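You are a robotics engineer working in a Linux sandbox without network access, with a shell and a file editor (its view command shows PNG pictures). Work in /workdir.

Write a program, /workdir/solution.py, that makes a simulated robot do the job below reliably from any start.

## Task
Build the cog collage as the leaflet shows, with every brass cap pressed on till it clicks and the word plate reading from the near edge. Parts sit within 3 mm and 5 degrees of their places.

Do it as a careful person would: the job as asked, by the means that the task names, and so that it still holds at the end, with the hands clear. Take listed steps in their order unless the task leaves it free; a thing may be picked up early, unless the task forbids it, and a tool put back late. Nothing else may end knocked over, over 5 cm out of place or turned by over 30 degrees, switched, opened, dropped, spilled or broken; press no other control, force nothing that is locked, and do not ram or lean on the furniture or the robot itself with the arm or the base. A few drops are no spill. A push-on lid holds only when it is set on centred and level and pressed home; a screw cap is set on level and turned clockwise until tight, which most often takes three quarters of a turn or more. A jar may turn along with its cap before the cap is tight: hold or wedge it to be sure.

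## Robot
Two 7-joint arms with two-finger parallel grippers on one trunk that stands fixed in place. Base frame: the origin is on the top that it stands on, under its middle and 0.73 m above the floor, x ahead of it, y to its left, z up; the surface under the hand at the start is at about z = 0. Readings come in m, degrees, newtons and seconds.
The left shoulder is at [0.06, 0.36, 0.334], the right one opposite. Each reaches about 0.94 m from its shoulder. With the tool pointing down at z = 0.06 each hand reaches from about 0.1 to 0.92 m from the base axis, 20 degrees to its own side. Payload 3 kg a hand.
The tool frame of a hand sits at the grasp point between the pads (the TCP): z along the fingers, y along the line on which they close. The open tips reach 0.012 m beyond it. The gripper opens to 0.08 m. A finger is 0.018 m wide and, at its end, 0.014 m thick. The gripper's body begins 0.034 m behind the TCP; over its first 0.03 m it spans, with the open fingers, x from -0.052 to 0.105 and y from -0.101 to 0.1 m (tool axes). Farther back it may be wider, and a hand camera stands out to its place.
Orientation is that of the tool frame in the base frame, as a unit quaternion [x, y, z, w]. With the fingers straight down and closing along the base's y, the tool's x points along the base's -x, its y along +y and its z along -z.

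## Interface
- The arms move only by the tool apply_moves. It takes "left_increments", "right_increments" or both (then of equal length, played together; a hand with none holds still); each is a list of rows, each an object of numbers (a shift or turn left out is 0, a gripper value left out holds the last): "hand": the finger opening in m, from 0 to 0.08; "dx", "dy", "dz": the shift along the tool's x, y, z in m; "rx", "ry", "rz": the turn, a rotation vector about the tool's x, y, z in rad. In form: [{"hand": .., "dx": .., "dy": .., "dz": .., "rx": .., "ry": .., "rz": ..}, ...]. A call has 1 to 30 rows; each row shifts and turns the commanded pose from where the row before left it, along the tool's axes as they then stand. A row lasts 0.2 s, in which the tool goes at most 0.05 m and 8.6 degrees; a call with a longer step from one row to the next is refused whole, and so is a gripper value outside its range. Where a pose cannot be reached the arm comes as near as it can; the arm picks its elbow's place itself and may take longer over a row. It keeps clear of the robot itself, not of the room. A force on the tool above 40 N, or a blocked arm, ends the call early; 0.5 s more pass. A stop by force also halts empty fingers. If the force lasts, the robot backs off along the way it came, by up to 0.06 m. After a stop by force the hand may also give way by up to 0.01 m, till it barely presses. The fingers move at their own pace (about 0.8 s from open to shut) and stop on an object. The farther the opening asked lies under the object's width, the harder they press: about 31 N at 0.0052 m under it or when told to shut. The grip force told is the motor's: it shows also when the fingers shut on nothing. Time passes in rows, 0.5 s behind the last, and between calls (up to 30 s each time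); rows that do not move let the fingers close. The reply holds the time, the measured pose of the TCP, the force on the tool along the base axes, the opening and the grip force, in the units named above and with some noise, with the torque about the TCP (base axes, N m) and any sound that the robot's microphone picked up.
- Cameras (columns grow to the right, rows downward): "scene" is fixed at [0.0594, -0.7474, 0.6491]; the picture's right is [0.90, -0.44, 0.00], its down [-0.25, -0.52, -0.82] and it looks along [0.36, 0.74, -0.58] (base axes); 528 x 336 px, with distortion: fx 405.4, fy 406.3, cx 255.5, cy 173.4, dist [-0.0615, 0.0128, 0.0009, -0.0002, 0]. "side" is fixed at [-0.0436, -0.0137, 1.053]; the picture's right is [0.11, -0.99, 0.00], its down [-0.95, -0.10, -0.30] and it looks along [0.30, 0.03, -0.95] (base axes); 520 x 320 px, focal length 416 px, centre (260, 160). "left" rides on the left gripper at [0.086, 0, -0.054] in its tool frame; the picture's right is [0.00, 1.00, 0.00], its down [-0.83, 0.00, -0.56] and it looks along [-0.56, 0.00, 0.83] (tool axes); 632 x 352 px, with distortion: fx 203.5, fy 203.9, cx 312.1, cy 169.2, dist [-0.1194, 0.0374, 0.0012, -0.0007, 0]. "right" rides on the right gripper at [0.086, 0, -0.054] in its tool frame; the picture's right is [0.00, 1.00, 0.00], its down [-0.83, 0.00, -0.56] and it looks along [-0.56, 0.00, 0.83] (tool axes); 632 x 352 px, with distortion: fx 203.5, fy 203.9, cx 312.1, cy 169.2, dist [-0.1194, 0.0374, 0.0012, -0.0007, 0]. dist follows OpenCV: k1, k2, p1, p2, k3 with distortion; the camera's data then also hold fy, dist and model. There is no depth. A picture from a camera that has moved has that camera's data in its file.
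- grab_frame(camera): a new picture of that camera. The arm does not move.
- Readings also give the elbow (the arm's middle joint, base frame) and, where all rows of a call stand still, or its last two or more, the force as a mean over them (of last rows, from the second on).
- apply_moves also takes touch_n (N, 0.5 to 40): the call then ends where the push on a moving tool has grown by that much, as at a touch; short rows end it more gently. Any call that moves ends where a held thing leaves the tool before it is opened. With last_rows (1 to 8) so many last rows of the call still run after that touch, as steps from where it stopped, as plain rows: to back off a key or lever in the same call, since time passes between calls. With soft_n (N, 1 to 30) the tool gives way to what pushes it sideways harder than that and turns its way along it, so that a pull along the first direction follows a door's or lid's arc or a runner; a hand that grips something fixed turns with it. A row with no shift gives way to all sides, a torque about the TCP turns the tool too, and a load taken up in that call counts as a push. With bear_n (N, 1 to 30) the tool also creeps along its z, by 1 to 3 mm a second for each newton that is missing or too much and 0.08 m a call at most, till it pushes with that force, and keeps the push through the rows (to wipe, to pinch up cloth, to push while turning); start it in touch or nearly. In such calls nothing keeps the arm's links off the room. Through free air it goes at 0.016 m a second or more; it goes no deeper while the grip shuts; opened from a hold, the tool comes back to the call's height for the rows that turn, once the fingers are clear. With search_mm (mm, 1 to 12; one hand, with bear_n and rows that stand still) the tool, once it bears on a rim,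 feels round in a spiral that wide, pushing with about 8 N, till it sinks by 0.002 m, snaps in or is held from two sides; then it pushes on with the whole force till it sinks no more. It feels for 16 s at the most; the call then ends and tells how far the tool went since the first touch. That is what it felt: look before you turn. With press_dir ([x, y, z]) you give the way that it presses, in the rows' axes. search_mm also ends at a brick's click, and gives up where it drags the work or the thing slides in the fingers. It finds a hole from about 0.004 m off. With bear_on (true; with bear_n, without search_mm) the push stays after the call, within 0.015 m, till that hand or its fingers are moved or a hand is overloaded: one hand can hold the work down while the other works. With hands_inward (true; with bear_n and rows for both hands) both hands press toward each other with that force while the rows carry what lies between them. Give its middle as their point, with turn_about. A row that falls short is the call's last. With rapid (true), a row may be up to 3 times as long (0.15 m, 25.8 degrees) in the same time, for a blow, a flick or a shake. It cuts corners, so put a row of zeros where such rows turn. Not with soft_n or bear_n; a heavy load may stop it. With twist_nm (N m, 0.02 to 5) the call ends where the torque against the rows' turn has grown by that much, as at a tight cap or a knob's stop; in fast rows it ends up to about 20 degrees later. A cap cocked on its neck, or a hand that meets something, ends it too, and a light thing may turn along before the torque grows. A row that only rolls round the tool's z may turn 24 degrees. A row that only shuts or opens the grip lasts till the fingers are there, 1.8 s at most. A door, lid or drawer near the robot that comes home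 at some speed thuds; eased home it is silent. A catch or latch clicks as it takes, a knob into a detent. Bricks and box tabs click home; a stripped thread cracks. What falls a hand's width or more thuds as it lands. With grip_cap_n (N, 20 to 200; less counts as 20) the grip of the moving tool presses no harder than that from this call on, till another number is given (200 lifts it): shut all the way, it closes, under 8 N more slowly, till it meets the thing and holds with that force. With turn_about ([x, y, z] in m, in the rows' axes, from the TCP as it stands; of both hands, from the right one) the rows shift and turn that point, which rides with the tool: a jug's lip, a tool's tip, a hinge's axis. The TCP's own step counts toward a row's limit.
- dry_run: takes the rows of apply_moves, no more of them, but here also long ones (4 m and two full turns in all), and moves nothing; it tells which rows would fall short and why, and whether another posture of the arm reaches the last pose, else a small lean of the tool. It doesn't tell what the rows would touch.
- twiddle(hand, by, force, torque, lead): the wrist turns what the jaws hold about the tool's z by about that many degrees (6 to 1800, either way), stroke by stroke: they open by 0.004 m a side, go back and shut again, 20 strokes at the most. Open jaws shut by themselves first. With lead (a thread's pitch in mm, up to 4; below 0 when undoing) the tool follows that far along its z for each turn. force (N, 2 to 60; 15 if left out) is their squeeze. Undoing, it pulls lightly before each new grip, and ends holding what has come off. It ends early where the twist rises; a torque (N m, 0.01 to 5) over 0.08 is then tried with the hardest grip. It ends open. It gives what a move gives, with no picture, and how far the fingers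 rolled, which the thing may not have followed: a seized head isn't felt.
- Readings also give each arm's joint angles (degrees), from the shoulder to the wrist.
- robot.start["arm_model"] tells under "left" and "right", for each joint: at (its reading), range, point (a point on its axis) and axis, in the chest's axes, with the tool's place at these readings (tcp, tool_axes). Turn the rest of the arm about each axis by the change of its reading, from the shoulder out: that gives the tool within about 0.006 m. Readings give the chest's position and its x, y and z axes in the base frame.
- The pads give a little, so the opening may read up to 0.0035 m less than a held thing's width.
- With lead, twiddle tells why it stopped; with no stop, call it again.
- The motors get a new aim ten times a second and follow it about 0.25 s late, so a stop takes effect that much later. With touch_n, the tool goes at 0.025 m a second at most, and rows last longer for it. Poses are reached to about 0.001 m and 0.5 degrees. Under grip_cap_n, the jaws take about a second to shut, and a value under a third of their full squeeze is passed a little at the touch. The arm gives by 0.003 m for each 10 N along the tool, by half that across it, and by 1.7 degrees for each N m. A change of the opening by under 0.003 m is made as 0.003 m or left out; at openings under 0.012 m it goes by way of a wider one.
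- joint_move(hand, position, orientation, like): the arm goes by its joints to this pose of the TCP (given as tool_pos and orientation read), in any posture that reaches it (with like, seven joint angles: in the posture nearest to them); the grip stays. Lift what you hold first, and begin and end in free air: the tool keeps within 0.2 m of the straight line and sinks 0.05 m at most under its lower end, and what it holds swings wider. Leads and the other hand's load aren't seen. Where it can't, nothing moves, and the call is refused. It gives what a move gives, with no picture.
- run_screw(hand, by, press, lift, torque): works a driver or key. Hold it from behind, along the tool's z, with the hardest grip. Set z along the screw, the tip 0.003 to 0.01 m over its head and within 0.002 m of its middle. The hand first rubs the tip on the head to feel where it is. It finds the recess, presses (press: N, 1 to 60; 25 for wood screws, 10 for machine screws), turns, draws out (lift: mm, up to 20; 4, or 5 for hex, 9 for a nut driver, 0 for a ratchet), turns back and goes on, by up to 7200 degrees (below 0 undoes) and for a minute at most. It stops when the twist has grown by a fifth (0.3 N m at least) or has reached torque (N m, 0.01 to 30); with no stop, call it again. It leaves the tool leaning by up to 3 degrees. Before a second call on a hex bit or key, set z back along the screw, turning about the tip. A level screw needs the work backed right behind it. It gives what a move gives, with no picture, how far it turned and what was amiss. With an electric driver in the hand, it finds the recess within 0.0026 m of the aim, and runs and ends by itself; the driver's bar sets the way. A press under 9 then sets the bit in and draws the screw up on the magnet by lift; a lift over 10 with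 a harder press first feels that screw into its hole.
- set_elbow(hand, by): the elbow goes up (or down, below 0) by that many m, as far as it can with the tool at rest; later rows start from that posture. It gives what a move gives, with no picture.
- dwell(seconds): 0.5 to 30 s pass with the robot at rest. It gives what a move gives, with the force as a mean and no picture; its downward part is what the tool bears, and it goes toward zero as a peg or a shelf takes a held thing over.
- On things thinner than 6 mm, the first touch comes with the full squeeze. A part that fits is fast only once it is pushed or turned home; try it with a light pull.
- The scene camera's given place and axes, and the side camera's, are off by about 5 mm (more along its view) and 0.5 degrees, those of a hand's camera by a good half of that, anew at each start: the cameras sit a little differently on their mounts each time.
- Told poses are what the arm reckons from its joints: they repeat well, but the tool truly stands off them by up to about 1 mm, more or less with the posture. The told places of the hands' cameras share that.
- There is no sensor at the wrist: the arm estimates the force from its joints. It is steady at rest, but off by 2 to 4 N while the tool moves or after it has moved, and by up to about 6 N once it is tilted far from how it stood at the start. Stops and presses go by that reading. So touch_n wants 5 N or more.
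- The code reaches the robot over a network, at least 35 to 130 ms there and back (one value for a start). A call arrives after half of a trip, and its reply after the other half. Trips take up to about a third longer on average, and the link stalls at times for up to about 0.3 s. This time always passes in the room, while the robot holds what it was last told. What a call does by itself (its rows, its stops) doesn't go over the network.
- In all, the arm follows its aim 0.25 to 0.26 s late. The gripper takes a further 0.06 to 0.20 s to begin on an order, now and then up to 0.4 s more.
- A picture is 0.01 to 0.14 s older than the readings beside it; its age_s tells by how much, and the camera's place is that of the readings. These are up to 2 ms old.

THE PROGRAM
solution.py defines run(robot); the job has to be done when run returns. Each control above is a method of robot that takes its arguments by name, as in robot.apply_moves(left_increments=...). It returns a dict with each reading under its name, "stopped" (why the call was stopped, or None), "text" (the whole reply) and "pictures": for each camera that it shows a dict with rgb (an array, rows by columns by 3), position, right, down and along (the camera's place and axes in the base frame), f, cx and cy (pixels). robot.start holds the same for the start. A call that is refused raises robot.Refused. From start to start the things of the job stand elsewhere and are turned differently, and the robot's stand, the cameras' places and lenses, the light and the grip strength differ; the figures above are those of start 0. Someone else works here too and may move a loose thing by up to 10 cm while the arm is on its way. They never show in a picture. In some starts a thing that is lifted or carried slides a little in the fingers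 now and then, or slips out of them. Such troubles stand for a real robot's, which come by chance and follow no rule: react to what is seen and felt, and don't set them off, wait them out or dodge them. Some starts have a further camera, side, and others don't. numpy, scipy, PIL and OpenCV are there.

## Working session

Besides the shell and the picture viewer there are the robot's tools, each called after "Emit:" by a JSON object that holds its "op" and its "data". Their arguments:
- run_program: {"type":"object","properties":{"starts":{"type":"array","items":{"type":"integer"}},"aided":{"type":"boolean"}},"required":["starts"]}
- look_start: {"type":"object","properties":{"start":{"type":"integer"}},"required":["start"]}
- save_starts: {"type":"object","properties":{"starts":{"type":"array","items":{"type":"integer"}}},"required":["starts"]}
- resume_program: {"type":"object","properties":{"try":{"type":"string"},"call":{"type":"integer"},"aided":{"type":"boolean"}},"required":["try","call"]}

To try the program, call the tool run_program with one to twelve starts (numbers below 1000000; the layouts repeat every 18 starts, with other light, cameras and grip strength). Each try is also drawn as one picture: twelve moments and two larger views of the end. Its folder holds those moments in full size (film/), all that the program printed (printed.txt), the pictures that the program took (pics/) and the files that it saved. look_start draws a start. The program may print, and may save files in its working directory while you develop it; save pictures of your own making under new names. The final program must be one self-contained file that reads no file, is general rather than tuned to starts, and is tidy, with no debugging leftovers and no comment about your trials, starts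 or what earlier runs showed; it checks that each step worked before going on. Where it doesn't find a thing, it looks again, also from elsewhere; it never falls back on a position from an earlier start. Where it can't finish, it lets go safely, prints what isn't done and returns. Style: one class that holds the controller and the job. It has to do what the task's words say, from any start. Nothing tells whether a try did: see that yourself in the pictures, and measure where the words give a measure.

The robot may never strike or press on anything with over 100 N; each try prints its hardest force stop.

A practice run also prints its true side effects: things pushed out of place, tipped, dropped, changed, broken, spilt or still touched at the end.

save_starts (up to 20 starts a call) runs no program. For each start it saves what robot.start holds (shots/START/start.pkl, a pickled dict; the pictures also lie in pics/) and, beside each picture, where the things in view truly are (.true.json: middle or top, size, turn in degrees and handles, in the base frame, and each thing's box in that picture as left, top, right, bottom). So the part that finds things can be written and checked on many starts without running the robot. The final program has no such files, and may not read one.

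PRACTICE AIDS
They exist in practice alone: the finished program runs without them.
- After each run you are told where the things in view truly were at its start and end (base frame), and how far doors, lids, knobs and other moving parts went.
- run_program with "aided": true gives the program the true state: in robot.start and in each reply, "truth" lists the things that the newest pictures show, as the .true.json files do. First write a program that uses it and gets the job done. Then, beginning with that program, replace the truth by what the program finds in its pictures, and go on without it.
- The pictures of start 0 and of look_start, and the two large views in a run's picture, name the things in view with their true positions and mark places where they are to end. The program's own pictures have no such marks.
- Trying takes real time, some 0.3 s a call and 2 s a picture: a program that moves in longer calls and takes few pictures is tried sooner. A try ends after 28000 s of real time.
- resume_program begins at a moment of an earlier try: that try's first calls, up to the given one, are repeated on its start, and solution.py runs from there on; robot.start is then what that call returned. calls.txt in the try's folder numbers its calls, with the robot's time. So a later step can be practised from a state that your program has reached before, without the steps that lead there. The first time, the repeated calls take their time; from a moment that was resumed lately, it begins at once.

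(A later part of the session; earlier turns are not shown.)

```bash
cd /workdir && cat src/e_see.py
```

```text
    # ---------------------------------------------------------------- the board and the mat

    def photo(self):
        """A picture by the working hand, with the gripper blanked out."""
        hand = self.hand
        picture = self.robot.grab_frame(camera=hand)["pictures"][hand]
        axes = np.stack([picture[axis] for axis in ("right", "down", "along")], 1)
        axes = Rotation.from_matrix(axes).as_matrix() @ CAMERA[:3, :3].T
        tool = pose(self.state[hand + "_tool_pos"], axes)
        view = Record(
            hand=hand, told=tool @ CAMERA, camera=tool @ CAMERA @ self.mount[hand],
            colour=np.log(picture["rgb"].astype(np.float32) + 8), bare=None, before=None,
            lens=np.float32([picture["f"], picture.get("fy", picture["f"]), picture["cx"], picture["cy"],
                             *picture.get("dist", np.zeros(5))]))
        hidden = np.zeros(view.colour.shape[:2], np.uint8)
        hidden[-50:] = 1
        for side in (1, -1):
            finger = (FINGER[FINGER[:, 2] > -30 * MM] + [0, self.opening() / 2, 0]) * [1, side, 1]
            pixels = np.int32(np.stack(project(view, carry(tool, finger)), 1))
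            cv2.fillConvexPoly(hidden, cv2.convexHull(pixels), 1)
        margin = 5 if hand in self.board else 21
        view.colour[cv2.dilate(hidden, np.ones((margin, margin))) > 0] = np.nan
        if self.mat is not None:
            self.balance(view)
        return view

    def balance(self, view):
        """Makes a view's colours relative to the mat's grey."""
        spots = grid(*[np.arange(low + 0.01, high - 0.01, 0.008) for low, high in self.mat.T])
        beside = (np.abs(spots[..., :2]) > BOARD_SIZE[:2] / 2 + 0.03).any(-1)
        colours = sample(view, carry(self.frame, spots - UP * BOARD_SIZE[2]))[beside]
        if np.isfinite(colours[:, 0]).sum() > 40 or view.hand not in self.grey:
            self.grey[view.hand] = np.nan_to_num(np.nanmedian(colours, 0), nan=np.nanmedian(view.colour))
        view.colour -= self.grey[view.hand]

    def find_board(self, views):
        """The pose of the large warm-coloured oblong, or None."""
        points = grid(np.arange(0.1, 0.65, 2 * MM), np.arange(-0.5, 0.5, 2 * MM), 0.02)
        warmth = [sample(view, points) @ [1, 0, -1] for view in views]
        warmth = blend([image - np.nanpercentile(image, 25) for image in warmth], steepness(views, points))
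        warm = cv2.morphologyEx(np.uint8(blur(warmth, 1.5) > 0.2), cv2.MORPH_OPEN, np.ones((9, 9)))
        count, labels = cv2.connectedComponents(warm)
        for label in range(1, count):
            (x, y), size, angle = cv2.minAreaRect(points[labels == label][:, :2].astype(np.float32))
            if np.allclose(sorted(size), BOARD_SIZE[:2] + 0.015, atol=0.035):
                return pose([x, y, 0.02], turn("z", wrap(angle + 90 * (size[0] > size[1]), 180)))
        return None

    def calibrate(self, views, board):
        """Finds how the camera sits on the hand, and the board's height, from the board's print."""
        step = 0.5 * MM
        xs, ys = [np.arange(4 * MM - size / 2, size / 2 - 4 * MM, step) for size in BOARD_SIZE[:2]]
        spots = grid(np.arange(20, len(ys) - 20, 18), np.arange(20, len(xs) - 20, 18))
        spots = spots[..., :2].reshape(-1, 2).astype(np.float32)
        guess = np.r_[np.zeros(6), board[2, 3]]

        def mount(values):
            return pose(values[:3], Rotation.from_rotvec(values[3:6]).as_matrix())

        def scatter(values, sights, good):
            cameras = [view.told @ mount(values) for view in views]
            hits = np.array([on_level(camera[:3, 3], carry(camera, sight), values[6])
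                             for camera, sight in zip(cameras, sights)])[..., :2]
            middle = (hits * good[..., None]).sum(0) / np.maximum(good.sum(0), 1)[:, None]
            height = np.mean([camera[2, 3] - values[6] for camera in cameras])
            return (hits - middle)[good].ravel() / height / 0.002

        for repeat in range(3):
            sheets = [sample(view, carry(board, grid(xs, ys)))[..., 1:].mean(-1) for view in views]
            sheets = [np.where(np.isfinite(sheet), blur(sheet, 1.5) - blur(sheet, 10), 0) for sheet in sheets]
            sheets = [np.uint8(np.clip(128 + 300 * sheet, 0, 255)) for sheet in sheets]
            pattern = np.uint8(np.median(sheets, 0)) if repeat else sheets[0]
            sights, good = [], []
            for view, sheet in zip(views, sheets):
                found = cv2.calcOpticalFlowPyrLK(pattern, sheet, spots, None, winSize=(25, 25), maxLevel=2)[0]
                good.append([np.corrcoef(cv2.getRectSubPix(pattern, (25, 25), a.tolist()).ravel(),
                                         cv2.getRectSubPix(sheet, (25, 25), b.tolist()).ravel())[0, 1] > 0.9
                             for a, b in zip(spots, np.clip(found, 0, spots.max(0) + 15))])
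                points = np.c_[xs[0] + found[:, 1] * step, ys[0] + found[:, 0] * step, 0 * found[:, 0]]
                sights.append(carry(np.linalg.inv(view.camera) @ board, points))
            good = np.array(good) & (np.sum(good, 0) >= 3)
            if good.sum() < 100:
                return None
            guess = least_squares(scatter, guess, loss="soft_l1", x_scale=MM, args=(sights, good)).x
            board = pose([*board[:2, 3], guess[6]], board[:3, :3])
            self.mount[self.hand] = mount(guess)
            for view in views:
                view.camera = view.told @ mount(guess)
        return board

    def find_posts(self, views, board):
        """The board's exact pose, from what stands out of its print; None if the posts are not seen."""
        step = 0.5 * MM
        xs, ys = [np.arange(-size / 2 - 0.015, size / 2 + 0.015, step) for size in BOARD_SIZE[:2]]
        points = carry(board, grid(xs, ys))
        sheets = np.array([sample(view, points) for view in views])
        for _ in range(2):
            bare = median(sheets)
            sheets = np.array([sheet - lighting(sheet - bare) for sheet in sheets])
        bare = median(sheets)
        self.bare[self.hand] = Record(colour=bare, points=points, step=step,
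                                      corner=board @ pose([xs[0], ys[0], 0], np.eye(3)))
        brass = [blur(ramp((sheet - bare) @ [0.5, 0.5, -1], 0.05, 0.4), 3.5) for sheet in sheets]
        shafts = np.array([(x, y, z) for x, y, height in POSTS.values()
                           for z in np.arange(3 * MM, height - 2 * MM, MM)])

        def moved(values):
            return board @ pose(values * [1, 1, 0], turn("z", values[..., 2]))

        def score(values, _=None):
            posts = carry(moved(values), shafts)
            return np.mean([np.nan_to_num(self.on_print(image, view, posts)).mean(-1)
                            for view, image in zip(views, brass)], 0)

        best = climb(score, [0, 0, 0], [4 * MM, 4 * MM, 1.0], 18, 400)
        return moved(best) if score(best[None])[0] > 0.25 else None

    def on_print(self, image, view, points):
        """Reads an image of the board's top where it lies behind the points."""
        bare = self.bare[view.hand]
        behind = carry(np.linalg.inv(bare.corner), on_level(view.camera[:3, 3], points, bare.corner[2, 3]))
        return read(image, behind[..., 1] / bare.step, behind[..., 0] / bare.step)

    def find_mat(self, views):
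        """The mat's limits in the board's frame: where it gives way to the warmer table."""
        limits = np.zeros((2, 2))
        for axis, (row, sign) in product((0, 1), enumerate((-1, 1))):
            outward = np.arange(BOARD_SIZE[axis] / 2 + 0.015, 0.6 if axis else 0.3, MM)
            along = np.arange(*limits[:, 0], 0.005) if axis else np.linspace(0.24, 0.38, 30) * np.resize([1, -1], 30)
            points = carry(self.frame, grid(sign * outward, along, -BOARD_SIZE[2])[..., [axis, 1 - axis, 2]])
            warmth = blend([sample(view, points) @ [1, 0, -1] for view in views], steepness(views, points))
            warmth = median(warmth.T)
            table = np.nan_to_num(np.clip(warmth - np.nanmedian(warmth[:15]), 0, 0.11) - 0.055)
            limits[row, axis] = sign * outward[np.argmin(np.cumsum(table))]
        return limits

    def ground(self, points):
        """The height of the board, the mat or the table under the points."""
        local = carry(np.linalg.inv(self.frame), points)[..., :2]
        on_mat = ((local > self.mat[0]) & (local < self.mat[1])).all(-1)
        on_board = (np.abs(local) < BOARD_SIZE[:2] / 2).all(-1)
        return np.where(on_board, self.frame[2, 3], on_mat * (self.frame[2, 3] - BOARD_SIZE[2]))

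    # ---------------------------------------------------------------- finding parts

    def appearance(self, view, points):
        """Lightness and tint of a view at the points, and whether they differ from what was there."""
        bare, colour = self.bare[view.hand], sample(view, points)
        if view.before:
            earlier = sample(view.before, on_level(view.camera[:3, 3], points, bare.corner[2, 3]))
            change = np.logaddexp(colour, -0.7) - np.logaddexp(earlier, -0.7)  # Dark channels are mostly grain.
            new = ramp(np.max(cv2.split(np.abs(change)), 0), 0.03, 0.14)
        else:
            if view.bare is None:
                view.bare = bare.colour + lighting(sample(view, bare.points) - bare.colour)
            change = np.max(cv2.split(np.abs(colour - self.on_print(view.bare, view, points))), 0)
            new = np.nan_to_num(ramp(change, 0.08, 0.25), nan=1.0)
        red, green, blue = cv2.split(colour)
        return Record(light=(red + green + blue) / 3, tint=red - green + 1j * (blue - green), new=new)

    def spot_fallen(self, kind, views):
        """The part that is new on the board or beside it since the views' earlier twins, or None."""
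        step = 2 * MM
        xs, ys = [np.arange(-size / 2 - 0.04, size / 2 + 0.04, step) for size in BOARD_SIZE[:2]]
        sheet = carry(self.frame, grid(xs, ys))
        guesses = []
        for points in sheet + UP * np.arange(-6, 50, 4)[:, None, None, None] * MM:
            like = np.nan_to_num([likeness(kind, self.appearance(view, points)) for view in views]).mean(0)
            for yaw in np.arange(0, 180, 10) if kind is PLATE else [0]:
                match = cv2.filter2D(np.float32(like), -1, stencil(kind, yaw, step), borderType=cv2.BORDER_CONSTANT)
                place = pose(points.reshape(-1, 3)[match.argmax()], self.frame[:3, :3] @ turn("z", yaw))
                guesses.append(loose_part(kind, place, match.max(), self.hand, True))
        for _ in range(3):
            guess = max(guesses, key=lambda part: part.score)
            if guess.score < 0.12:
                break
            found = self.identify(guess, views)
            if found.score > (0.25 if gap(found.pose, guess.pose) < 0.025 else 0.6) and not self.seated(found):
                return found
            for other in guesses:
                other.score *= np.linalg.norm((other.pose - guess.pose)[:2, 3]) > 0.012
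        return None

    def spot_parts(self, views):
        """Rough poses of the parts that are not on their seats, largest kinds first."""
        step = 2 * MM
        xs, ys = [np.arange(low - 0.14, high + 0.14, step) for low, high in self.mat.T]
        points = carry(self.frame, grid(xs, ys))
        points[..., 2] = self.ground(points)
        local = grid(xs, ys)[..., :2]
        free = (local[..., 0] < self.mat[1, 0] + 0.005) | (np.abs(local[..., 1]) > LEAFLET_WIDTH / 2 + 0.018)
        edge = (np.abs(local) - BOARD_SIZE[:2] / 2).max(-1)
        rim = (edge > -2 * MM) & (edge < 14 * MM)
        taken = [(POSTS[post][:2], 6 * MM) for post in POSTS]
        looks = [self.appearance(view, points + UP * 6 * MM) for view in views]
        weights = steepness(views, points)

        def in_sight(kind, view):
            """0 where a seated part of like colour covers the ground, else 1."""
            clear = np.ones(points.shape[:2], np.uint8)
            for seat in self.seats(True):
                if likeness(kind, Record(tint=seat.kind.tint or 0j, light=-(not seat.kind.tint), new=1)) > 0.2:
                    body = carry(self.seat_pose(seat), seat.kind.solid)
                    shadow = on_level(view.camera[:3, 3], body, self.frame[2, 3] + 6 * MM)
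                    shadow = (carry(np.linalg.inv(self.frame), shadow)[:, :2] - local[0, 0]) / step + 0.5
                    cv2.fillConvexPoly(clear, cv2.convexHull(np.int32(shadow[:, ::-1])), 0)
            return cv2.erode(clear, np.ones((3, 3)))

        parts = []
        for kind in (BROWN, RED, TEAL, BLUE, GOLD, BLACK, PLATE, CAP, SHORT):
            if not self.wanted(kind):
                continue
            like = blend([likeness(kind, look) * in_sight(kind, view) for look, view in zip(looks, views)], weights)
            like = np.float32(np.nan_to_num(like) * free * ~(rim & (kind.family in ("spacer", "word plate"))))
            for middle, radius in taken:
                like[np.linalg.norm(local - middle, axis=-1) < radius] = 0
            yaws = np.arange(0, 180, 10) if kind is PLATE else [0]
            match = np.array([cv2.filter2D(like, -1, stencil(kind, yaw, step)) for yaw in yaws])
            for doubt in self.doubts:
                if doubt.kind.family == kind.family:
                    match[:, np.linalg.norm(points - doubt.pose[:3, 3], axis=-1) < 0.015 + kind.radius] *= 0.6
            for wanted in self.wanted(kind):
                which, row, column = np.unravel_index(match.argmax(), match.shape)
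                if match.max() < 0.2:
                    break
                place = pose(points[row, column] + UP * kind.half, self.frame[:3, :3] @ turn("z", yaws[which]))
                parts.append(loose_part(wanted, place, match.max()))
                match[:, np.linalg.norm(local - local[row, column], axis=-1) < 1.7 * kind.radius] = 0
                for offset in np.linspace(-0.036, 0.036, 7) if kind is PLATE else [0]:
                    middle = local[row, column] + offset * turn("z", yaws[which])[:2, 0]
                    taken.append((middle, (14 * MM if kind is PLATE else kind.radius) + 5 * MM))
        return parts

    def close_up(self, kind, view, middle):
        """The piece of a view round middle, as if the camera were aimed at it, in three degrees of sharpness."""
        step = 0.4 * MM
        ticks = np.arange(-kind.radius - 0.02, kind.radius + 0.02, step)
        sight = middle - view.camera[:3, 3]
        distance, across = np.linalg.norm(sight), unit(np.cross(view.camera[:3, 1], sight))
        frame = pose(view.camera[:3, 3], np.stack([across, np.cross(unit(sight), across), unit(sight)], 1))
        look = self.appearance(view, carry(frame, grid(ticks, ticks, distance)))
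        like = likeness(kind, look)
        if not kind.tint:
            like = np.maximum(like * (kind is PLATE), np.clip(-look.light / 0.6, -0.5, 2) * look.new)
        fine = (look.light + look.tint.real - look.tint.imag) if kind is PLATE else like
        crop = Record(inverse=np.linalg.inv(frame), distance=distance, corner=ticks[0], step=step, light=look.light,
                      likes=[blur(image, sigma) + 0 * image for image, sigma in ((like, 4), (fine, 2), (fine, 1))])
        if kind.family == "spacer" and view.before:  # The posts may stand in front of it.
            for post in POSTS.values():
                ends = flatten(crop, self.board[view.hand], np.array([post * (1 - UP), post]))
                ends = np.int32((ends[:, ::-1] - crop.corner) / step)
                cv2.line(crop.light, *ends.tolist(), np.nan, round(6.5 * MM / step))
        return crop

    def scorer(self, kind, views, middle):
        """A function that rates poses near middle in each view, more sharply as progress goes to 1."""
        crops = [self.close_up(kind, view, middle) for view in views]

        def score(poses, progress=1.0):
            stage = min(int(progress * 3.5), 2)
            if kind is PLATE and stage:
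                return np.array([face_score(crop, poses, stage) for crop in crops])
            rate = shading_score if kind.family == "spacer" and views[0].before else outline_score
            return np.array([rate(kind, crop, poses, stage) for crop in crops])
        return score

    def fit(self, kind, views, start):
        """The pose near start that fits the views best, preferring those in which a part rests."""
        score = self.scorer(kind, views, start[:3, 3])

        def refine(origin, spread, coarse=False):
            def moved(values):
                turned = Rotation.from_rotvec(values[:, 3:], degrees=True).as_matrix()
                return pose(origin[:3, 3] + values[:, :3] * MM, turned @ origin[:3, :3])
            best = climb(lambda values, progress: score(moved(values), progress if coarse else 1.0).mean(0),
                         np.zeros(6), spread, 20 if coarse else 10)
            each = score(moved(best[None]))[:, 0]
            return Record(kind=kind, pose=moved(best[None])[0], each=each, score=each.mean())

        def best_of(places):
            return places[score(places).mean(0).argmax()]

        spin = 5 * (kind is PLATE)
        if kind.shape == "peg":
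            middle = refine(pose(start[:3, 3], np.eye(3)), [4, 4, 4, 0, 0, 0], True).pose[:3, 3]
            leanings = [pose(middle, turn("ZY", np.arange(0, 360, 15), tilt)) for tilt in (45, 90, 135)]
            rests = [(pose(middle, turn("y", 90 + 90 * end)), kind.half, 0) for end in kind.holes]
            rests.append((best_of(leanings[1]), kind.radius, 8))
            free = [refine(best_of(places), [1, 1, 1, 12, 12, 12]) for places in leanings]
        else:
            free = [refine(start, [4, 4, 4, 6, 6, spin], True)]
            middle, level = free[0].pose[:3, 3], tilting(free[0].pose[:3, 2], UP) @ free[0].pose[:3, :3]
            rests = [(pose(middle, level), kind.half, spin)]
            heading, rise = np.array(list(product(np.arange(0, 360, 15), (0, 3 * MM, 6 * MM)))).T
            propped = pose(middle + np.outer(rise, UP), turn("ZYZ", heading, 15, -heading) @ level)
            free.append(refine(best_of(propped), [1.5, 1.5, 1.5, 4, 4, spin / 2]))
        resting = []
        for (place, height, spin), level in product(rests, np.unique(self.ground(middle + circle(5, 0, 8)))):
            resting.append(refine(pose([*middle[:2], level + height], place[:3, :3]), [2, 2, 0, 0, 0, spin], True))
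        free.append(refine(max(resting, key=lambda found: found.score).pose, [0.7, 0.7, 0.7, 5, 5, 1]))
        for found in free:
            body = carry(found.pose, kind.outline)
            found.score -= 0.05 + ramp((self.ground(body).min() - body[:, 2]).max(), 3 * MM, 12 * MM)
        best = max(resting + free, key=lambda found: found.score)
        best.lead = best.score - max([0] + [found.score for found in resting + free
                                            if alignment(kind, found.pose[:3, 2], best.pose[:3, 2]) < 0.8])
        if len(kind.holes) == 2 and best.pose[2, 2] < 0:
            best.pose = best.pose @ pose([0, 0, 0], turn("y", 180))
        return best

    def identify(self, part, views):
        """Fits a part to the views, telling spacers apart and finding which way it is turned."""
        kinds = [part.kind] if part.fallen else {kind.name: kind for kind in self.wanted(part.kind)}.values()
        starts = spun(part.pose, [0, 180] if part.kind is PLATE else [0])
        found, *others = sorted((self.fit(kind, views, start) for kind in kinds for start in starts),
                                key=lambda fit: -fit.score)
        if found.kind is PLATE:
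            found.lead = found.score - others[0].score
        elif found.kind.shape == "cog":
            found.pose = spun(found.pose, self.spin(found, views))
        return found

    def spin(self, part, views):
        """How far a cog is turned in its pose: spokes lie on x, teeth a third of a pitch further."""
        kind = part.kind
        angles, trial = np.arange(360), np.arange(0, 360, 0.25)
        total = 0
        for count, radius, lag in ((kind.teeth, kind.radius, 120), (kind.spokes, kind.radius / 2 + 2 * MM, 0)):
            points = carry(part.pose, circle(radius / MM, kind.floor / MM, 360))[None]
            like = np.nanmean([likeness(kind, self.appearance(view, points))[0] for view in views], 0)
            wave = np.nansum((like - np.nanmean(like)) * np.exp(1j * np.radians(count * angles)))
            total += bool(count) * np.cos(np.angle(wave) - np.radians(count * trial + lag))
        return trial[np.argmax(total)]
```

```bash
cd /workdir && cat src/f_plan.py src/g_move.py src/z_dev.py; cat t33.py; cat ed.py
```

```text
    # ---------------------------------------------------------------- planning

    def map_terrain(self):
        """The height map of what is fixed: table, mat, board with its brackets and posts, leaflet."""
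        x, y, _ = np.moveaxis(carry(np.linalg.inv(self.frame), MAP), -1, 0)
        beyond = np.abs([x, y]) - BOARD_SIZE[:2, None, None] / 2
        brackets = ((beyond > -0.03) & (beyond < 9 * MM)).all(0) * self.frame[2, 3]
        leaflet = np.clip((x - self.mat[1, 0] - 0.008) * LEAFLET_SLOPE, 0, LEAFLET_HEIGHT)
        self.terrain = np.float32(np.max([self.ground(MAP), brackets, leaflet * (np.abs(y) < LEAFLET_WIDTH / 2)], 0))
        self.leaflet_back = self.frame[0, 3] + self.mat[1, 0] + LEAFLET_DEPTH
        for post in POSTS.values():
            self.terrain[np.hypot(x - post[0], y - post[1]) < 3 * MM] = self.frame[2, 3] + post[2]

    def relief(self, without=None):
        """Height maps of all that stands about, with a tight, a loose and a wide margin."""
        heights = self.terrain.copy()
        bodies = [(seat.kind, self.seat_pose(seat)) for seat in self.seats(True)]
        for kind, place in bodies + [(part.kind, part.pose) for part in self.loose if part is not without]:
            points = carry(place, kind.solid)
            np.maximum.at(heights, cells(points), points[:, 2])
        wide = np.maximum(cv2.dilate(heights, np.ones((31, 31))) + 0.012, 0.045)
        heights[MAP[..., 0] > self.leaflet_back] = 1.0
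        for shoulder in SHOULDER.values():
            for radius, height in ((round(PILLAR / MM), 0.15), (70, 0.5)):
                cv2.circle(heights, [int(index) for index in cells(shoulder)[::-1]], radius, height, -1)
        tight, loose = [cv2.dilate(heights, cv2.getStructuringElement(cv2.MORPH_ELLIPSE, (size, size)))
                        for size in (4, 11)]
        return Record(tight=tight + 0.5 * MM, loose=loose + 0.5 * MM, wide=wide)

    def polar(self, places):
        """Tool poses as the flange's reach and bearing from the shoulder, height, twist, pitch and roll."""
        x, y, _ = (places[:, :3, 3] - FLANGE * places[:, :3, 2] - SHOULDER[self.hand]).T
        bearing = np.degrees(np.arctan2(y, x))
        spin, pitch, roll = Rotation.from_matrix(DOWN @ places[:, :3, :3]).as_euler("ZYX", degrees=True).T
        twist = wrap(45 * SIDE[self.hand] - spin - bearing)
        return np.stack([np.hypot(x, y), bearing, places[:, 2, 3], twist, pitch, roll], 1)

    def from_polar(self, values):
        """The inverse of polar."""
        reach, bearing, height, twist, pitch, roll = values.T
        axes = orient(twist + bearing - 45 * SIDE[self.hand], pitch, roll)
        position = SHOULDER[self.hand] + turn("z", bearing)[..., 0] * reach[:, None] + FLANGE * axes[..., 2]
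        return pose(np.c_[position[:, :2], height], axes)

    def extension(self, places):
        """How far the wrist is from the shoulder at these tool poses."""
        along = places[..., :3, 2]
        flange = places[..., :3, 3] - FLANGE * along - SHOULDER[self.hand]
        outward = unit(flange - along * (flange * along).sum(-1, keepdims=True))
        return np.linalg.norm(flange - 0.088 * outward, axis=-1)

    def eased(self, places):
        """The tool poses, moved away from a shoulder where the hand would graze it or the arm fold too tightly."""
        for _, (hand, shoulder) in product(range(3), SHOULDER.items()):
            outward = unit((places[..., :3, 3] - FLANGE * places[..., :3, 2] - shoulder) * [1, 1, 0])
            body = carry(places, HAND_BODY[::5]) - shoulder
            room = np.linalg.norm(body[..., :2], axis=-1).min(-1) - PILLAR - 0.012
            if hand == self.hand:
                room = np.minimum(room, self.extension(places) - 0.225)
            places = shifted(places, outward * np.maximum(-room, 0)[..., None])
        return places

    def near(self, goal):
        """The tool pose from which the fingers go straight to goal, keeping to their own plane."""
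        return self.eased(shifted(goal, LIFT * unit(UP - goal[2, 1] * goal[:3, 1])))

    def strain(self, places):
        """A cost for how near the arm comes to its limits at and just above each pose; infinite beyond."""
        wrist = self.extension(np.array([places, shifted(places, UP * LIFT)]))
        near, far, twist = wrist.min(0), wrist.max(0), np.abs(self.polar(places)[:, 3])
        flange = places[:, :2, 3] - FLANGE * places[:, :2, 2]
        apart = np.linalg.norm(flange - SHOULDER[OTHER[self.hand]][:2], axis=1)
        cost = 12 * ramp(near, 0.275, 0.215) ** 2 + 3 * ramp(far, 0.66, 0.715) + 2 * ramp(twist, 100, 155)
        cost += 6 * ramp(apart, 0.27, 0.19) ** 2
        return np.where((near > 0.215) & (far < 0.715) & (twist < 155) & (apart > 0.19), cost, np.inf)

    def route(self, start, goal, points, relief):
        """Tool poses that rise from start, swing round the shoulder over everything and sink to goal."""
        corners = self.polar(np.array([start, start, goal, goal]))
        if np.abs(corners[0] - corners[3])[[1, 3, 4, 5]].max() > 10:
            corners[1:3, 0] = np.maximum(corners[1:3, 0], 0.33)
        legs = [corners[:1]]
        for first, last in zip(corners, corners[1:]):
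            reach, bearing, height, twist, pitch, roll = last - first
            angle = np.linalg.norm([twist + bearing, pitch, roll])
            count = max(np.hypot(reach, height) / 0.03, abs(bearing) / 3.5, angle / 7.5)
            legs.append(np.linspace(first, last, int(np.ceil(count)) + 1)[1:])
        path = self.from_polar(np.vstack(legs))
        heights = path[:, 2, 3] + np.maximum([overlap(relief.wide, place, points) for place in path], 0)
        heights = np.max([heights, np.r_[heights[1:], 0], np.r_[0, heights[:-1]]], 0)
        path[:, 2, 3] = np.minimum(np.maximum.accumulate(heights), np.maximum.accumulate(heights[::-1])[::-1])
        return [*self.eased(path[[0, *range(len(path))]]), goal]

    def falls_short(self, stations, points, relief):
        """Asks the robot which of these tool poses in turn is the first that it can't get to; None if none."""
        path, share = [], 30 // len(stations)
        for start, goal in zip([self.aim[self.hand], *stations], stations):
            route = self.route(start, goal, points, relief)
            path += [route[index] for index in np.linspace(0, len(route) - 2, share - 4).round().astype(int)]
            path += [self.near(goal), *between(self.near(goal), goal, count=3)]
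        try:
            answer = self.robot.dry_run(**{self.hand + "_increments": self.rows(path)})["text"]
        except self.robot.Refused:
            return len(stations) - 1
        row = re.search(r"fall short: row (\d+)", answer)
        return row and (int(row[1]) - 1) // share

    def choose(self, options, cost, openings, relief, limit=np.inf):
        """The cheapest option, a series of tool poses, that is clear of everything and in reach; or None."""
        strain = self.strain(options.reshape(-1, 4, 4)).reshape(len(options), -1)
        cost = np.where(strain[:, 0] < limit, cost + strain.sum(1), np.inf)
        for failed in self.failed:
            change = np.abs(options - failed)
            cost += 10 * (change.max((2, 3)).min(1) < 0.2) * (change[..., 3].max(2).min(1) < 0.015)
        twists = np.c_[np.full(len(options), self.polar(self.aim[self.hand][None])[0, 3]),
                       self.polar(options.reshape(-1, 4, 4))[:, 3].reshape(len(options), -1)]
        cost = np.add.outer([0, 2.5], cost + np.abs(np.diff(twists)).sum(1) / 200)
        bodies = [hand_points(opening) for opening in openings]
        allowed, known, refusals = np.ones(len(options), bool), {}, 0

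        def clear(margin, station, place):
            key = margin, station, place.round(4).tobytes()
            if key not in known:
                known[key] = overlap((relief.loose, relief.tight)[margin], place, bodies[station]) < 0
            return known[key]

        for index in np.argsort(cost, None)[:np.isfinite(cost).sum()]:
            margin, which = divmod(index, len(options))
            if allowed[which] and all(clear(margin, *station) for station in enumerate(options[which])):
                station = self.falls_short(options[which], bodies[0], relief)
                if station is None:
                    return options[which]
                change = np.abs(options[:, station] - options[which, station])
                allowed &= (change.max((1, 2)) > 0.04) | (change[:, :2, 3].max(1) > 3 * MM)
                refusals += 1
                if refusals == 40:
                    break
        return None

    def grasps(self, part, step=15):
        """Tool poses that take hold of a part, so many degrees apart, and a cost for each."""
        kind, axes = part.kind, part.pose[:3, :3]
        yaws, shifts, floor = np.arange(0, 360, step), [0], kind.floor
        if kind is PLATE:
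            yaws, shifts = [0, 180], np.arange(-30, 31, 10) * MM
        elif kind.shape == "peg":
            floor, shifts = (kind.solid @ axes[2]).min(), np.array([0, -2, 2, -4.5, 4.5]) * MM
            axes = turn("z", np.degrees(np.arctan2(axes[1, 2], axes[0, 2])))
        yaw, pitch, shift, air = np.array(list(product(yaws, PITCHES, shifts, np.array([2, 3.5, 5.2, 7]) * MM))).T
        tool = orient(yaw, pitch)
        height = floor + air - 5 * MM * tool[:, 2, 2] + 9 * MM * np.abs(tool[:, 2, 0])
        bite = turn("z", yaw)[..., 0] * shift[:, None] + UP * height[:, None]
        places = pose(bite - 7 * MM * tool[..., 2], tool)
        across, _, along = carry(np.linalg.inv(places), UP[None] * (floor + 8 * MM))[:, 0].T
        covered = (np.abs(across) < 9 * MM) & (along < 12 * MM) | (kind is PLATE)
        places = pose(part.pose[:3, 3], axes) @ places
        askew = np.abs(np.abs(places[:, :3, 1] @ part.pose[:3, 2]) - 0.5) < 0.4
        cost = np.abs(pitch) / 6 + np.abs(shift) / (0.03 if kind is PLATE else 0.001) + air / 0.003
        return places[covered], (cost + 12 * askew + 12 * (air > 6 * MM))[covered]

    def plan_fitting(self, part, seat, relief):
        """Tool poses to take a part and to leave it on its seat, or None."""
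        kind = part.kind
        picks, cost = self.grasps(part)
        ends = spun(self.seat_pose(seat), np.arange(kind.turns) * 360 / kind.turns)
        puts = ends[:, None] @ np.linalg.inv(part.pose) @ picks
        options = np.stack([np.broadcast_to(picks, puts.shape), puts], 2)
        upright = (puts[..., 2, 2] < -np.cos(np.radians(21))) & (np.abs(puts[..., 2, 1]) < 0.05)
        if not upright.any():
            return None
        cost = cost + np.degrees(np.arccos(np.clip(-puts[..., 2, 2], -1, 1))) / 10
        return self.choose(options[upright], cost[upright], (kind.width + 8 * MM, kind.width + 5 * MM), relief, 6)

    def free_spot(self, near, relief):
        """A place on the mat with room all round, well within the working hand's reach."""
        level = self.frame[2, 3] - BOARD_SIZE[2]
        room = cv2.distanceTransform(np.uint8(np.abs(relief.tight - level) < 2 * MM), cv2.DIST_L2, 5) * MM
        reach = np.linalg.norm((MAP - SHOULDER[self.hand])[..., :2], axis=-1)
        behind = np.maximum(MAP[..., 0] - self.leaflet_back + LEAFLET_DEPTH + 0.11, 0)
        worth = np.minimum(room, 0.07) - 0.3 * np.maximum(np.abs(reach - 0.4) - 0.07, 0) - 0.15 * behind
        worth -= 0.03 * np.linalg.norm(MAP - near, axis=-1)
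        return MAP.reshape(-1, 3)[worth.argmax()] + UP * level

    def plan_shifting(self, part, relief):
        """Tool poses to take a part and to set it down in the open, as nearly upright as can be; or None."""
        kind = part.kind
        picks, cost = self.grasps(part, 7.5)
        if kind.shape == "peg":  # Beside the open fingers' middle, a small part is swept to it as they close.
            aside = pose(np.outer([0, 1, -1], [0, (0.072 - kind.width) / 2, 0]), np.eye(3))
            picks, cost = (picks[:, None] @ aside).reshape(-1, 4, 4), np.add.outer(cost, [0, 12, 12]).ravel()
        cost = cost + self.strain(picks)
        usable = list(islice((index for index in np.argsort(cost)[:np.isfinite(cost).sum()] if overlap(
            relief.tight, picks[index], hand_points(opening_for(part, picks[index]))) < 0), 800))
        if not usable:
            return None
        picks, cost = picks[usable], cost[usable]
        spot = self.free_spot(part.pose[:3, 3], relief)
        yaw, pitch, fall = np.array(list(product(np.arange(0, 360, 30), PITCHES, (0.5 * MM, 3 * MM)))).T
        held = gripped(part, picks)
        ends = pose([0, 0, 0], orient(yaw, pitch))[:, None] @ held
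        lowest = (ends[..., 2, :3] @ (kind.outline if kind.holes else -UP[None] * kind.half).T).min(-1)
        ends[..., :3, 3] = spot + UP * (fall[:, None] - lowest)[..., None]
        tilt = np.degrees(np.arccos(np.clip(alignment(kind, ends[..., :3, 2], UP), -1, 1)))
        options = np.stack([np.broadcast_to(picks, ends.shape), ends @ np.linalg.inv(held)], 2)
        useful = tilt < (tilt.min() + 75 if kind.holes else 1)
        cost = cost + tilt / 2 + fall[:, None] / 0.002 + (kind is PLATE) * 4 * ends[..., :3, 0] @ self.frame[:3, 1]
        return self.choose(options[useful], cost[useful], (kind.width + 8 * MM, kind.width + 5 * MM), relief)

    def plan_pushing(self, part, relief):
        """Tool poses that push a part to where the fingers have room, and take it there; or None."""
        kind, middle = part.kind, part.pose[:3, 3]
        picks, pick_cost = self.grasps(part)
        plain = (picks[:, 2, 2] < -0.99) & (pick_cost < 1.7)
        picks, pick_cost = picks[plain], pick_cost[plain]
        facing = np.degrees(np.arctan2(part.pose[1, 1], part.pose[0, 1]))
        options, cost = [], []
        headings = facing + np.arange(0, 360, 180 if kind is PLATE else 30)
        for heading, way in product(headings, np.arange(8, 65, 4) * MM):
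            ahead = turn("z", heading)[:, 0]
            if abs(overlap(relief.tight, shifted(part.pose, ahead * way), kind.solid)) > 3 * MM:
                continue
            for flip, pitch in product((0, 180), PITCHES):
                tool = orient(heading + flip, pitch)
                tips = FINGER[FINGER[:, 2] > 0] @ tool.T
                touch = middle + ahead * ((kind.solid @ part.pose[:3, :3].T @ ahead).min() - (tips @ ahead).max())
                touch[2] = middle[2] - kind.half + 2 * MM - tips[:, 2].min()
                push = pose([touch - ahead * 3 * MM, touch + ahead * way], tool)
                options += [[*push, pick] for pick in shifted(picks, ahead * way)]
                cost += list(pick_cost + abs(pitch) / 10 + way / 0.05)
        if not options:
            return None
        return self.choose(np.array(options), np.array(cost), (kind.radius, kind.radius, kind.width + 8 * MM), relief)

    # ---------------------------------------------------------------- moving

    def rows(self, path):
        """The steps from the commanded pose along a path."""
        steps = np.linalg.inv([self.aim[self.hand], *path[:-1]]) @ path
        values = np.c_[steps[:, :3, 3], Rotation.from_matrix(steps[:, :3, :3]).as_rotvec()]
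        return [dict(zip(("dx", "dy", "dz", "rx", "ry", "rz"), row)) for row in values.tolist()]

    def command(self, rows, **options):
        """Plays rows on the working hand; True if nothing stopped them."""
        self.state = self.robot.apply_moves(**{self.hand + "_increments": rows}, **options)
        return not self.state["stopped"]

    def clicked(self):
        """Whether the microphone picked up a click during the last move."""
        return "snap" in self.state["text"].partition("heard:")[2]

    def follow(self, path, stride=0.045, **options):
        """Moves the tool through the poses; True if nothing stopped it."""
        while len(path):
            fine = [step for start, goal in zip([self.aim[self.hand], *path], path)
                    for step in between(start, goal, stride, 8.4)]
            stretch, path = fine[:30], fine[30:]
            arrived = self.command(self.rows(stretch), **options)
            self.aim[self.hand] = tool = self.tool(self.hand)
            error = np.abs(tool - stretch[-1])
            if not arrived or path and (error[:3, 3].max() > 0.03 or error.max() > 0.3):
                return False
            if error[:3, 3].max() < 1.5 * MM and error.max() < 0.02:
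                self.aim[self.hand] = between(tool, stretch[-1], count=2)[0]
        return True

    def settle(self, goal, tolerance=0.7 * MM):
        """Corrects what is left of the way to goal; True if the tool is about there."""
        for _ in range(3):
            if np.abs(self.tool(self.hand) - goal)[:3, 3].max() < tolerance:
                break
            if not self.follow([goal], 0.025):
                return False
        return np.abs(self.tool(self.hand) - goal)[:3, 3].max() < 2 * tolerance + MM

    def travel(self, goal, relief=None):
        """Takes the tool over everything to goal; True if it got there."""
        points = hand_points(self.opening())
        if self.held:
            points = np.vstack([points, carry(self.held.pose, self.held.kind.solid[::7])])
        path = self.route(self.aim[self.hand], goal, points, relief or self.relief())
        return self.follow(path[:-1]) and self.settle(path[-2], 2 * MM) and self.settle(goal, 2 * MM)

    def grip(self, opening):
        self.command([{"hand": float(min(opening, 0.08))}])

    def bear(self, force, **options):
        """Presses straight down, at rest; True if something clicked."""
        self.command([{"dz": 0.0}] * 5, bear_n=force, press_dir=(-self.tool(self.hand)[2, :3]).tolist(), **options)
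        self.aim[self.hand] = self.tool(self.hand)
        return self.clicked()

    def contorted(self):
        """Whether the working arm's elbow has swung far to the side."""
        return abs(self.state[self.hand + "_joint angles"][2]) > 55

    def park(self):
        """Takes the working hand out to its own side, clear of the work, with the elbow up."""
        hand, side = self.hand, SIDE[self.hand]
        rest = pose([0.4, 0.62 * side, 0.32], orient(35 * side))
        self.travel(rest)
        if self.contorted() and self.tool(hand)[2, 3] > 0.25:
            with suppress(self.robot.Refused):
                self.state = self.robot.joint_move(
                    hand=hand, position=rest[:3, 3].tolist(), like=[35 * side, 10, 0, 130, 0, 40, 0],
                    orientation=Rotation.from_matrix(rest[:3, :3]).as_quat().tolist())
                self.aim[hand] = self.tool(hand)

    def work_with(self, hand):
        """Makes this hand the working one, with the other out of its way."""
        if self.hand != hand or self.contorted():
            self.park()
        self.hand = hand


# ---- development logging (not part of the final program)
import pickle, time, traceback
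np.set_printoptions(suppress=True, linewidth=250, precision=2)
LOG = open('log.txt', 'w'); DEPTH = [0]; SHOTS = []; EVENTS = []; TRUTH = [[]]; CALL = [0]
def log(*a):
    LOG.write('  ' * DEPTH[0] + ' '.join(str(x) for x in a) + '\n'); LOG.flush()
def fmt(x):
    if isinstance(x, np.ndarray) and x.shape == (4, 4):
        if x[2, 2] < -0.3:
            e = Rotation.from_matrix(DOWN @ x[:3, :3]).as_euler('ZYX', degrees=True) * [-1, 1, 1]
            return 'T(%.1f %.1f %.1f|%.0f %.0f %.0f)' % (*x[:3, 3] * 1000, *e)
        return 'P(%.1f %.1f %.1f|yaw%.0f tilt%.0f)' % (*x[:3, 3] * 1000, np.degrees(np.arctan2(x[1, 0], x[0, 0])), np.degrees(np.arccos(np.clip(x[2, 2], -1, 1))))
    if isinstance(x, np.ndarray) and x.ndim == 3: return '[' + ' '.join(fmt(y) for y in x[:3]) + ']'
    if isinstance(x, np.ndarray): return str(x.round(3)) if x.size < 9 else ''
    if isinstance(x, Record):
        if hasattr(x, 'told'): return 'v%d' % x.n
        if hasattr(x, 'posts'): return 'seat:' + x.posts[0]
        if hasattr(x, 'pose'): return x.kind.name + fmt(x.pose) + ''.join(' %s%s' % (k[0], np.round(getattr(x, k), 2)) for k in ('score', 'lead', 'each') if hasattr(x, k))
        return getattr(x, 'name', '')
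    if isinstance(x, list): return '[' + ', '.join(fmt(y) for y in x) + ']'
    if isinstance(x, float): return '%.4f' % x
    return str(x)
def true_of(kind, p, truth):
    key = {'cap': 'cap', 'spacer': 'spacer', 'word plate': 'plate'}.get(kind.family, kind.family)
    T = [t for t in (truth or []) + sum((s['truth'] or [] for s in SHOTS[-3:][::-1] if s['call'] > CALL[0] - 14), []) * (not any(key in t['name'] for t in truth or [])) if 'centre' in t and key in t['name']]
    if not T: return ''
    t = min(T, key=lambda t: np.linalg.norm(t['centre'] - p[:3, 3]))
    per = 360 if kind is PLATE else 360 / np.gcd(kind.teeth, kind.spokes) if kind.shape == 'cog' else 1e-6
    return 'TRUE %s err%s tilt%d dyaw%.0f' % (t['name'].split()[0], ((p[:3, 3] - t['centre']) * 1000).round(1), t['tilt'], wrap(np.degrees(np.arctan2(p[1, 0], p[0, 0])) - t['yaw'], per))
class Spy:
    def __init__(s, r): s.r = r; s.start = r.start; s.Refused = r.Refused; s.n = s.t = s.stops = 0
    def grab_frame(s, **k):
        s.n += 1; s.last = s.r.grab_frame(**k); TRUTH[0] = s.last.get('truth'); CALL[0] = s.n; return s.last
    def dry_run(s, **k):
        s.n += 1; r = s.r.dry_run(**k)
        if 'every row is in reach' not in r['text']: log('DRY', r['text'][:230].replace('\n', ' '))
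        return r
    def joint_move(s, **k):
        s.n += 1; r = s.r.joint_move(**k); log('#%d JOINT' % s.n, r[k['hand'] + '_joint angles'], r['stopped'] or ''); return r
    def apply_moves(s, **k):
        if s.t > GUARD or s.stops > 2: raise RuntimeError('dev guard')
        s.n += 1; r = s.r.apply_moves(**k); h = 'left' if 'left_increments' in k else 'right'
        extra = [l for l in r['text'].split('\n') if not l.startswith(('left_', 'right_', 'time_s', 'chest', 'left joints', 'right joints', 'stopped'))]
        s.t = r['time_s']; s.stops += 'its limit' in (r['stopped'] or ''); extra = [e[:150] for e in extra if not e.startswith('stops so far')]
        T = pose(r[h + '_tool_pos'], Rotation.from_quat(r[h + '_orientation']).as_matrix())
        log('#%d' % s.n, h[0], len(k[h + '_increments']), {a: b for a, b in k.items() if 'incr' not in a and a != 'press_dir'} or '', fmt(T), 'o%.1f' % (r[h + '_opening'] * 1000), 'F', r[h + '_contact_force'], 'q3,4', r[h + '_joint angles'][2:4], 't', r['time_s'], ('touch' if 'as much as was asked' in r['stopped'] else 'sank' if 'it sank' in r['stopped'] else 'STOP ' + r['stopped'][:130]) if r['stopped'] else '', extra or '')
        return r
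def traced(name):
    f = getattr(CogCollage, name)
    def g(self, *a, **k):
        t = time.time(); log('>', name, *[fmt(x) for x in a if not (name == 'handle' and isinstance(x, list))]); DEPTH[0] += 1
        if name == 'identify': EVENTS.append((a[0].kind.name, a[0].pose.copy(), [v.n for v in a[1]]))
        if name == 'spot_fallen': EVENTS.append(('fallen', a[0].name, [v.n for v in a[1]], [v.before.n for v in a[1]]))
        if name == 'spot_parts': EVENTS.append(('spot', [s.done for st in self.steps for s in st], [v.n for v in a[0]]))
        try: r = f(self, *a, **k)
        finally: DEPTH[0] -= 1
        if name == 'spot_parts':
            for p in r: log('   ', fmt(p), true_of(p.kind, p.pose, sum((SHOTS[v.n]['truth'] or [] for v in a[0]), [])))
        else: log('<', name, fmt(r), true_of(r.kind, r.pose, TRUTH[0]) if name in ('identify', 'spot_fallen') and r else '', '%.1fs' % (time.time() - t))
        return r
    setattr(CogCollage, name, g)
for name in 'find_board find_mat calibrate find_posts spot_parts identify inspect plan_fitting plan_shifting plan_pushing take fit_on put_down push straighten confirm find_on_board spot_fallen handle look_again'.split():
    if hasattr(CogCollage, name): traced(name)
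_photo = CogCollage.photo
def photo(self, *a, **k):
    v = _photo(self, *a, **k); v.n = len(SHOTS); pic = dict(self.robot.last['pictures'][self.hand])
    pic['rgb'] = cv2.imencode('.png', pic['rgb'])[1]
    SHOTS.append(dict(cam=self.hand, pic=pic, truth=TRUTH[0], call=self.robot.n, read={k: x for k, x in self.state.items() if k not in ('pictures', 'truth')},
                      held=self.held and (self.held.kind.name, self.held.pose.copy()), done=[s.done for st in self.steps for s in st]))
    log('photo v%d' % v.n, ('held ' + true_of(self.held.kind, self.tool(self.hand) @ self.held.pose, TRUTH[0])) if self.held else '')
    return v
CogCollage.photo = photo
def sees(self, kind, place):
    v = self.scorer(kind, [self.photo()], place[:3, 3])(place[None])[0, 0]; log('sees', kind.name, '%.2f' % v, true_of(kind, place, TRUTH[0])); return v > 0.3
CogCollage.sees = sees
_settle = CogCollage.descend
def descend(self, goal):
    if self.held and EXTRA: self.photo()
    r = _settle(self, goal)
    if self.held and EXTRA: self.photo()
    return r
CogCollage.descend = descend
EXTRA = False; DROP = {}; GUARD = 2300
_fit_on = CogCollage.fit_on; RNG = [None]
def fit_on(self, seat, put):
    if RNG[0] is None: RNG[0] = np.random.default_rng(int(self.frame[0, 3] * 1e7) % 10000)
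    rng = RNG[0]
    if DROP and not getattr(seat, 'dropped', 0) and rng.random() < DROP.get(seat.kind.family, 0):
        seat.dropped = 1
        goal = shifted(put, UP * (POSTS[seat.posts[0]][2] - seat.level + 5 * MM))
        path = self.route(self.aim[self.hand], goal, np.vstack([hand_points(self.opening()), carry(self.held.pose, self.held.kind.solid[::7])]), self.relief())
        ok = [i for i, p in enumerate(path[:-1]) if self.ground(p[None, :3, 3])[0] > self.frame[2, 3] - MM]
        i = rng.choice(ok); path = path[:i + 1]
        path[-1] = shifted(path[-1], [*rng.normal(0, 0.004, 2), 0])
        if self.follow(path):
            log('DROP', fmt(self.tool(self.hand))); self.grip(self.opening() + 0.012); self.grip(0)
        return False
    return _fit_on(self, seat, put)
CogCollage.fit_on = fit_on
if DROP:
    _do_step = CogCollage.do_step
    def do_step(self, step):
        for seat in step: seat.kind = seat.kind
        if not _do_step(self, step): log('STEP FAILED')
        return True
    CogCollage.do_step = do_step
def run(robot):
    warnings.simplefilter('ignore'); t = time.time()
    job = CogCollage(Spy(robot))
    try: job.run()
    except Exception: log(traceback.format_exc()); print(traceback.format_exc()[-600:])
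    pickle.dump(dict(shots=SHOTS, events=EVENTS, setup=(job.board, job.mount, job.bare, job.mat, job.grey, job.frame)), open('dump.pkl', 'wb'))
    print('real %.0fs cpu %.0fs sim %.0fs calls %d pics %d' % (time.time() - t, time.process_time(), job.state['time_s'], job.robot.n, len(SHOTS)))
from dump import *
import collections
E=collections.defaultdict(list)
for name in sorted(os.listdir('runs')):
    if not os.path.exists(f'runs/{name}/dump.pkl') or name<'018' or name in('021_start40','021_start47'): continue
    r=Run(name); n=len(r.shots)
    row=[]
    for trip in ([n-3,n-2,n-1],):
        V=[r.view(i) for i in trip]
        for seat in [s for st in r.j.steps for s in st if s.kind.shape=='cog']:
            place=r.j.seat_pose(seat)
            a=wrap(r.j.spin(loose_part(seat.kind,place),V),360/seat.kind.turns)
            t=[t for i in trip for t in r.shots[i]['truth'] if t['name']==seat.kind.name][0]
            true=wrap(t['yaw']+90,360/seat.kind.turns)
            E[seat.kind.name].append(a-true); row.append('%s %+.1f/%+.0f'%(seat.kind.name[:5],a,true))
    print(name,*row)
for k,v in E.items(): print(k,np.mean(v).round(2),np.std(v).round(2),np.abs(v).max().round(1))
def sub(f,a,b):
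    f='/workdir/src/'+f; s=open(f).read(); assert s.count(a)==1,(f,a,s.count(a)); open(f,'w').write(s.replace(a,b))
def cut(f,a,b,new):
    f='/workdir/src/'+f; s=open(f).read(); assert s.count(a)==1,(f,a,s.count(a)); i=s.index(a); j=s.index(b,i); open(f,'w').write(s[:i]+new+s[j:])
```

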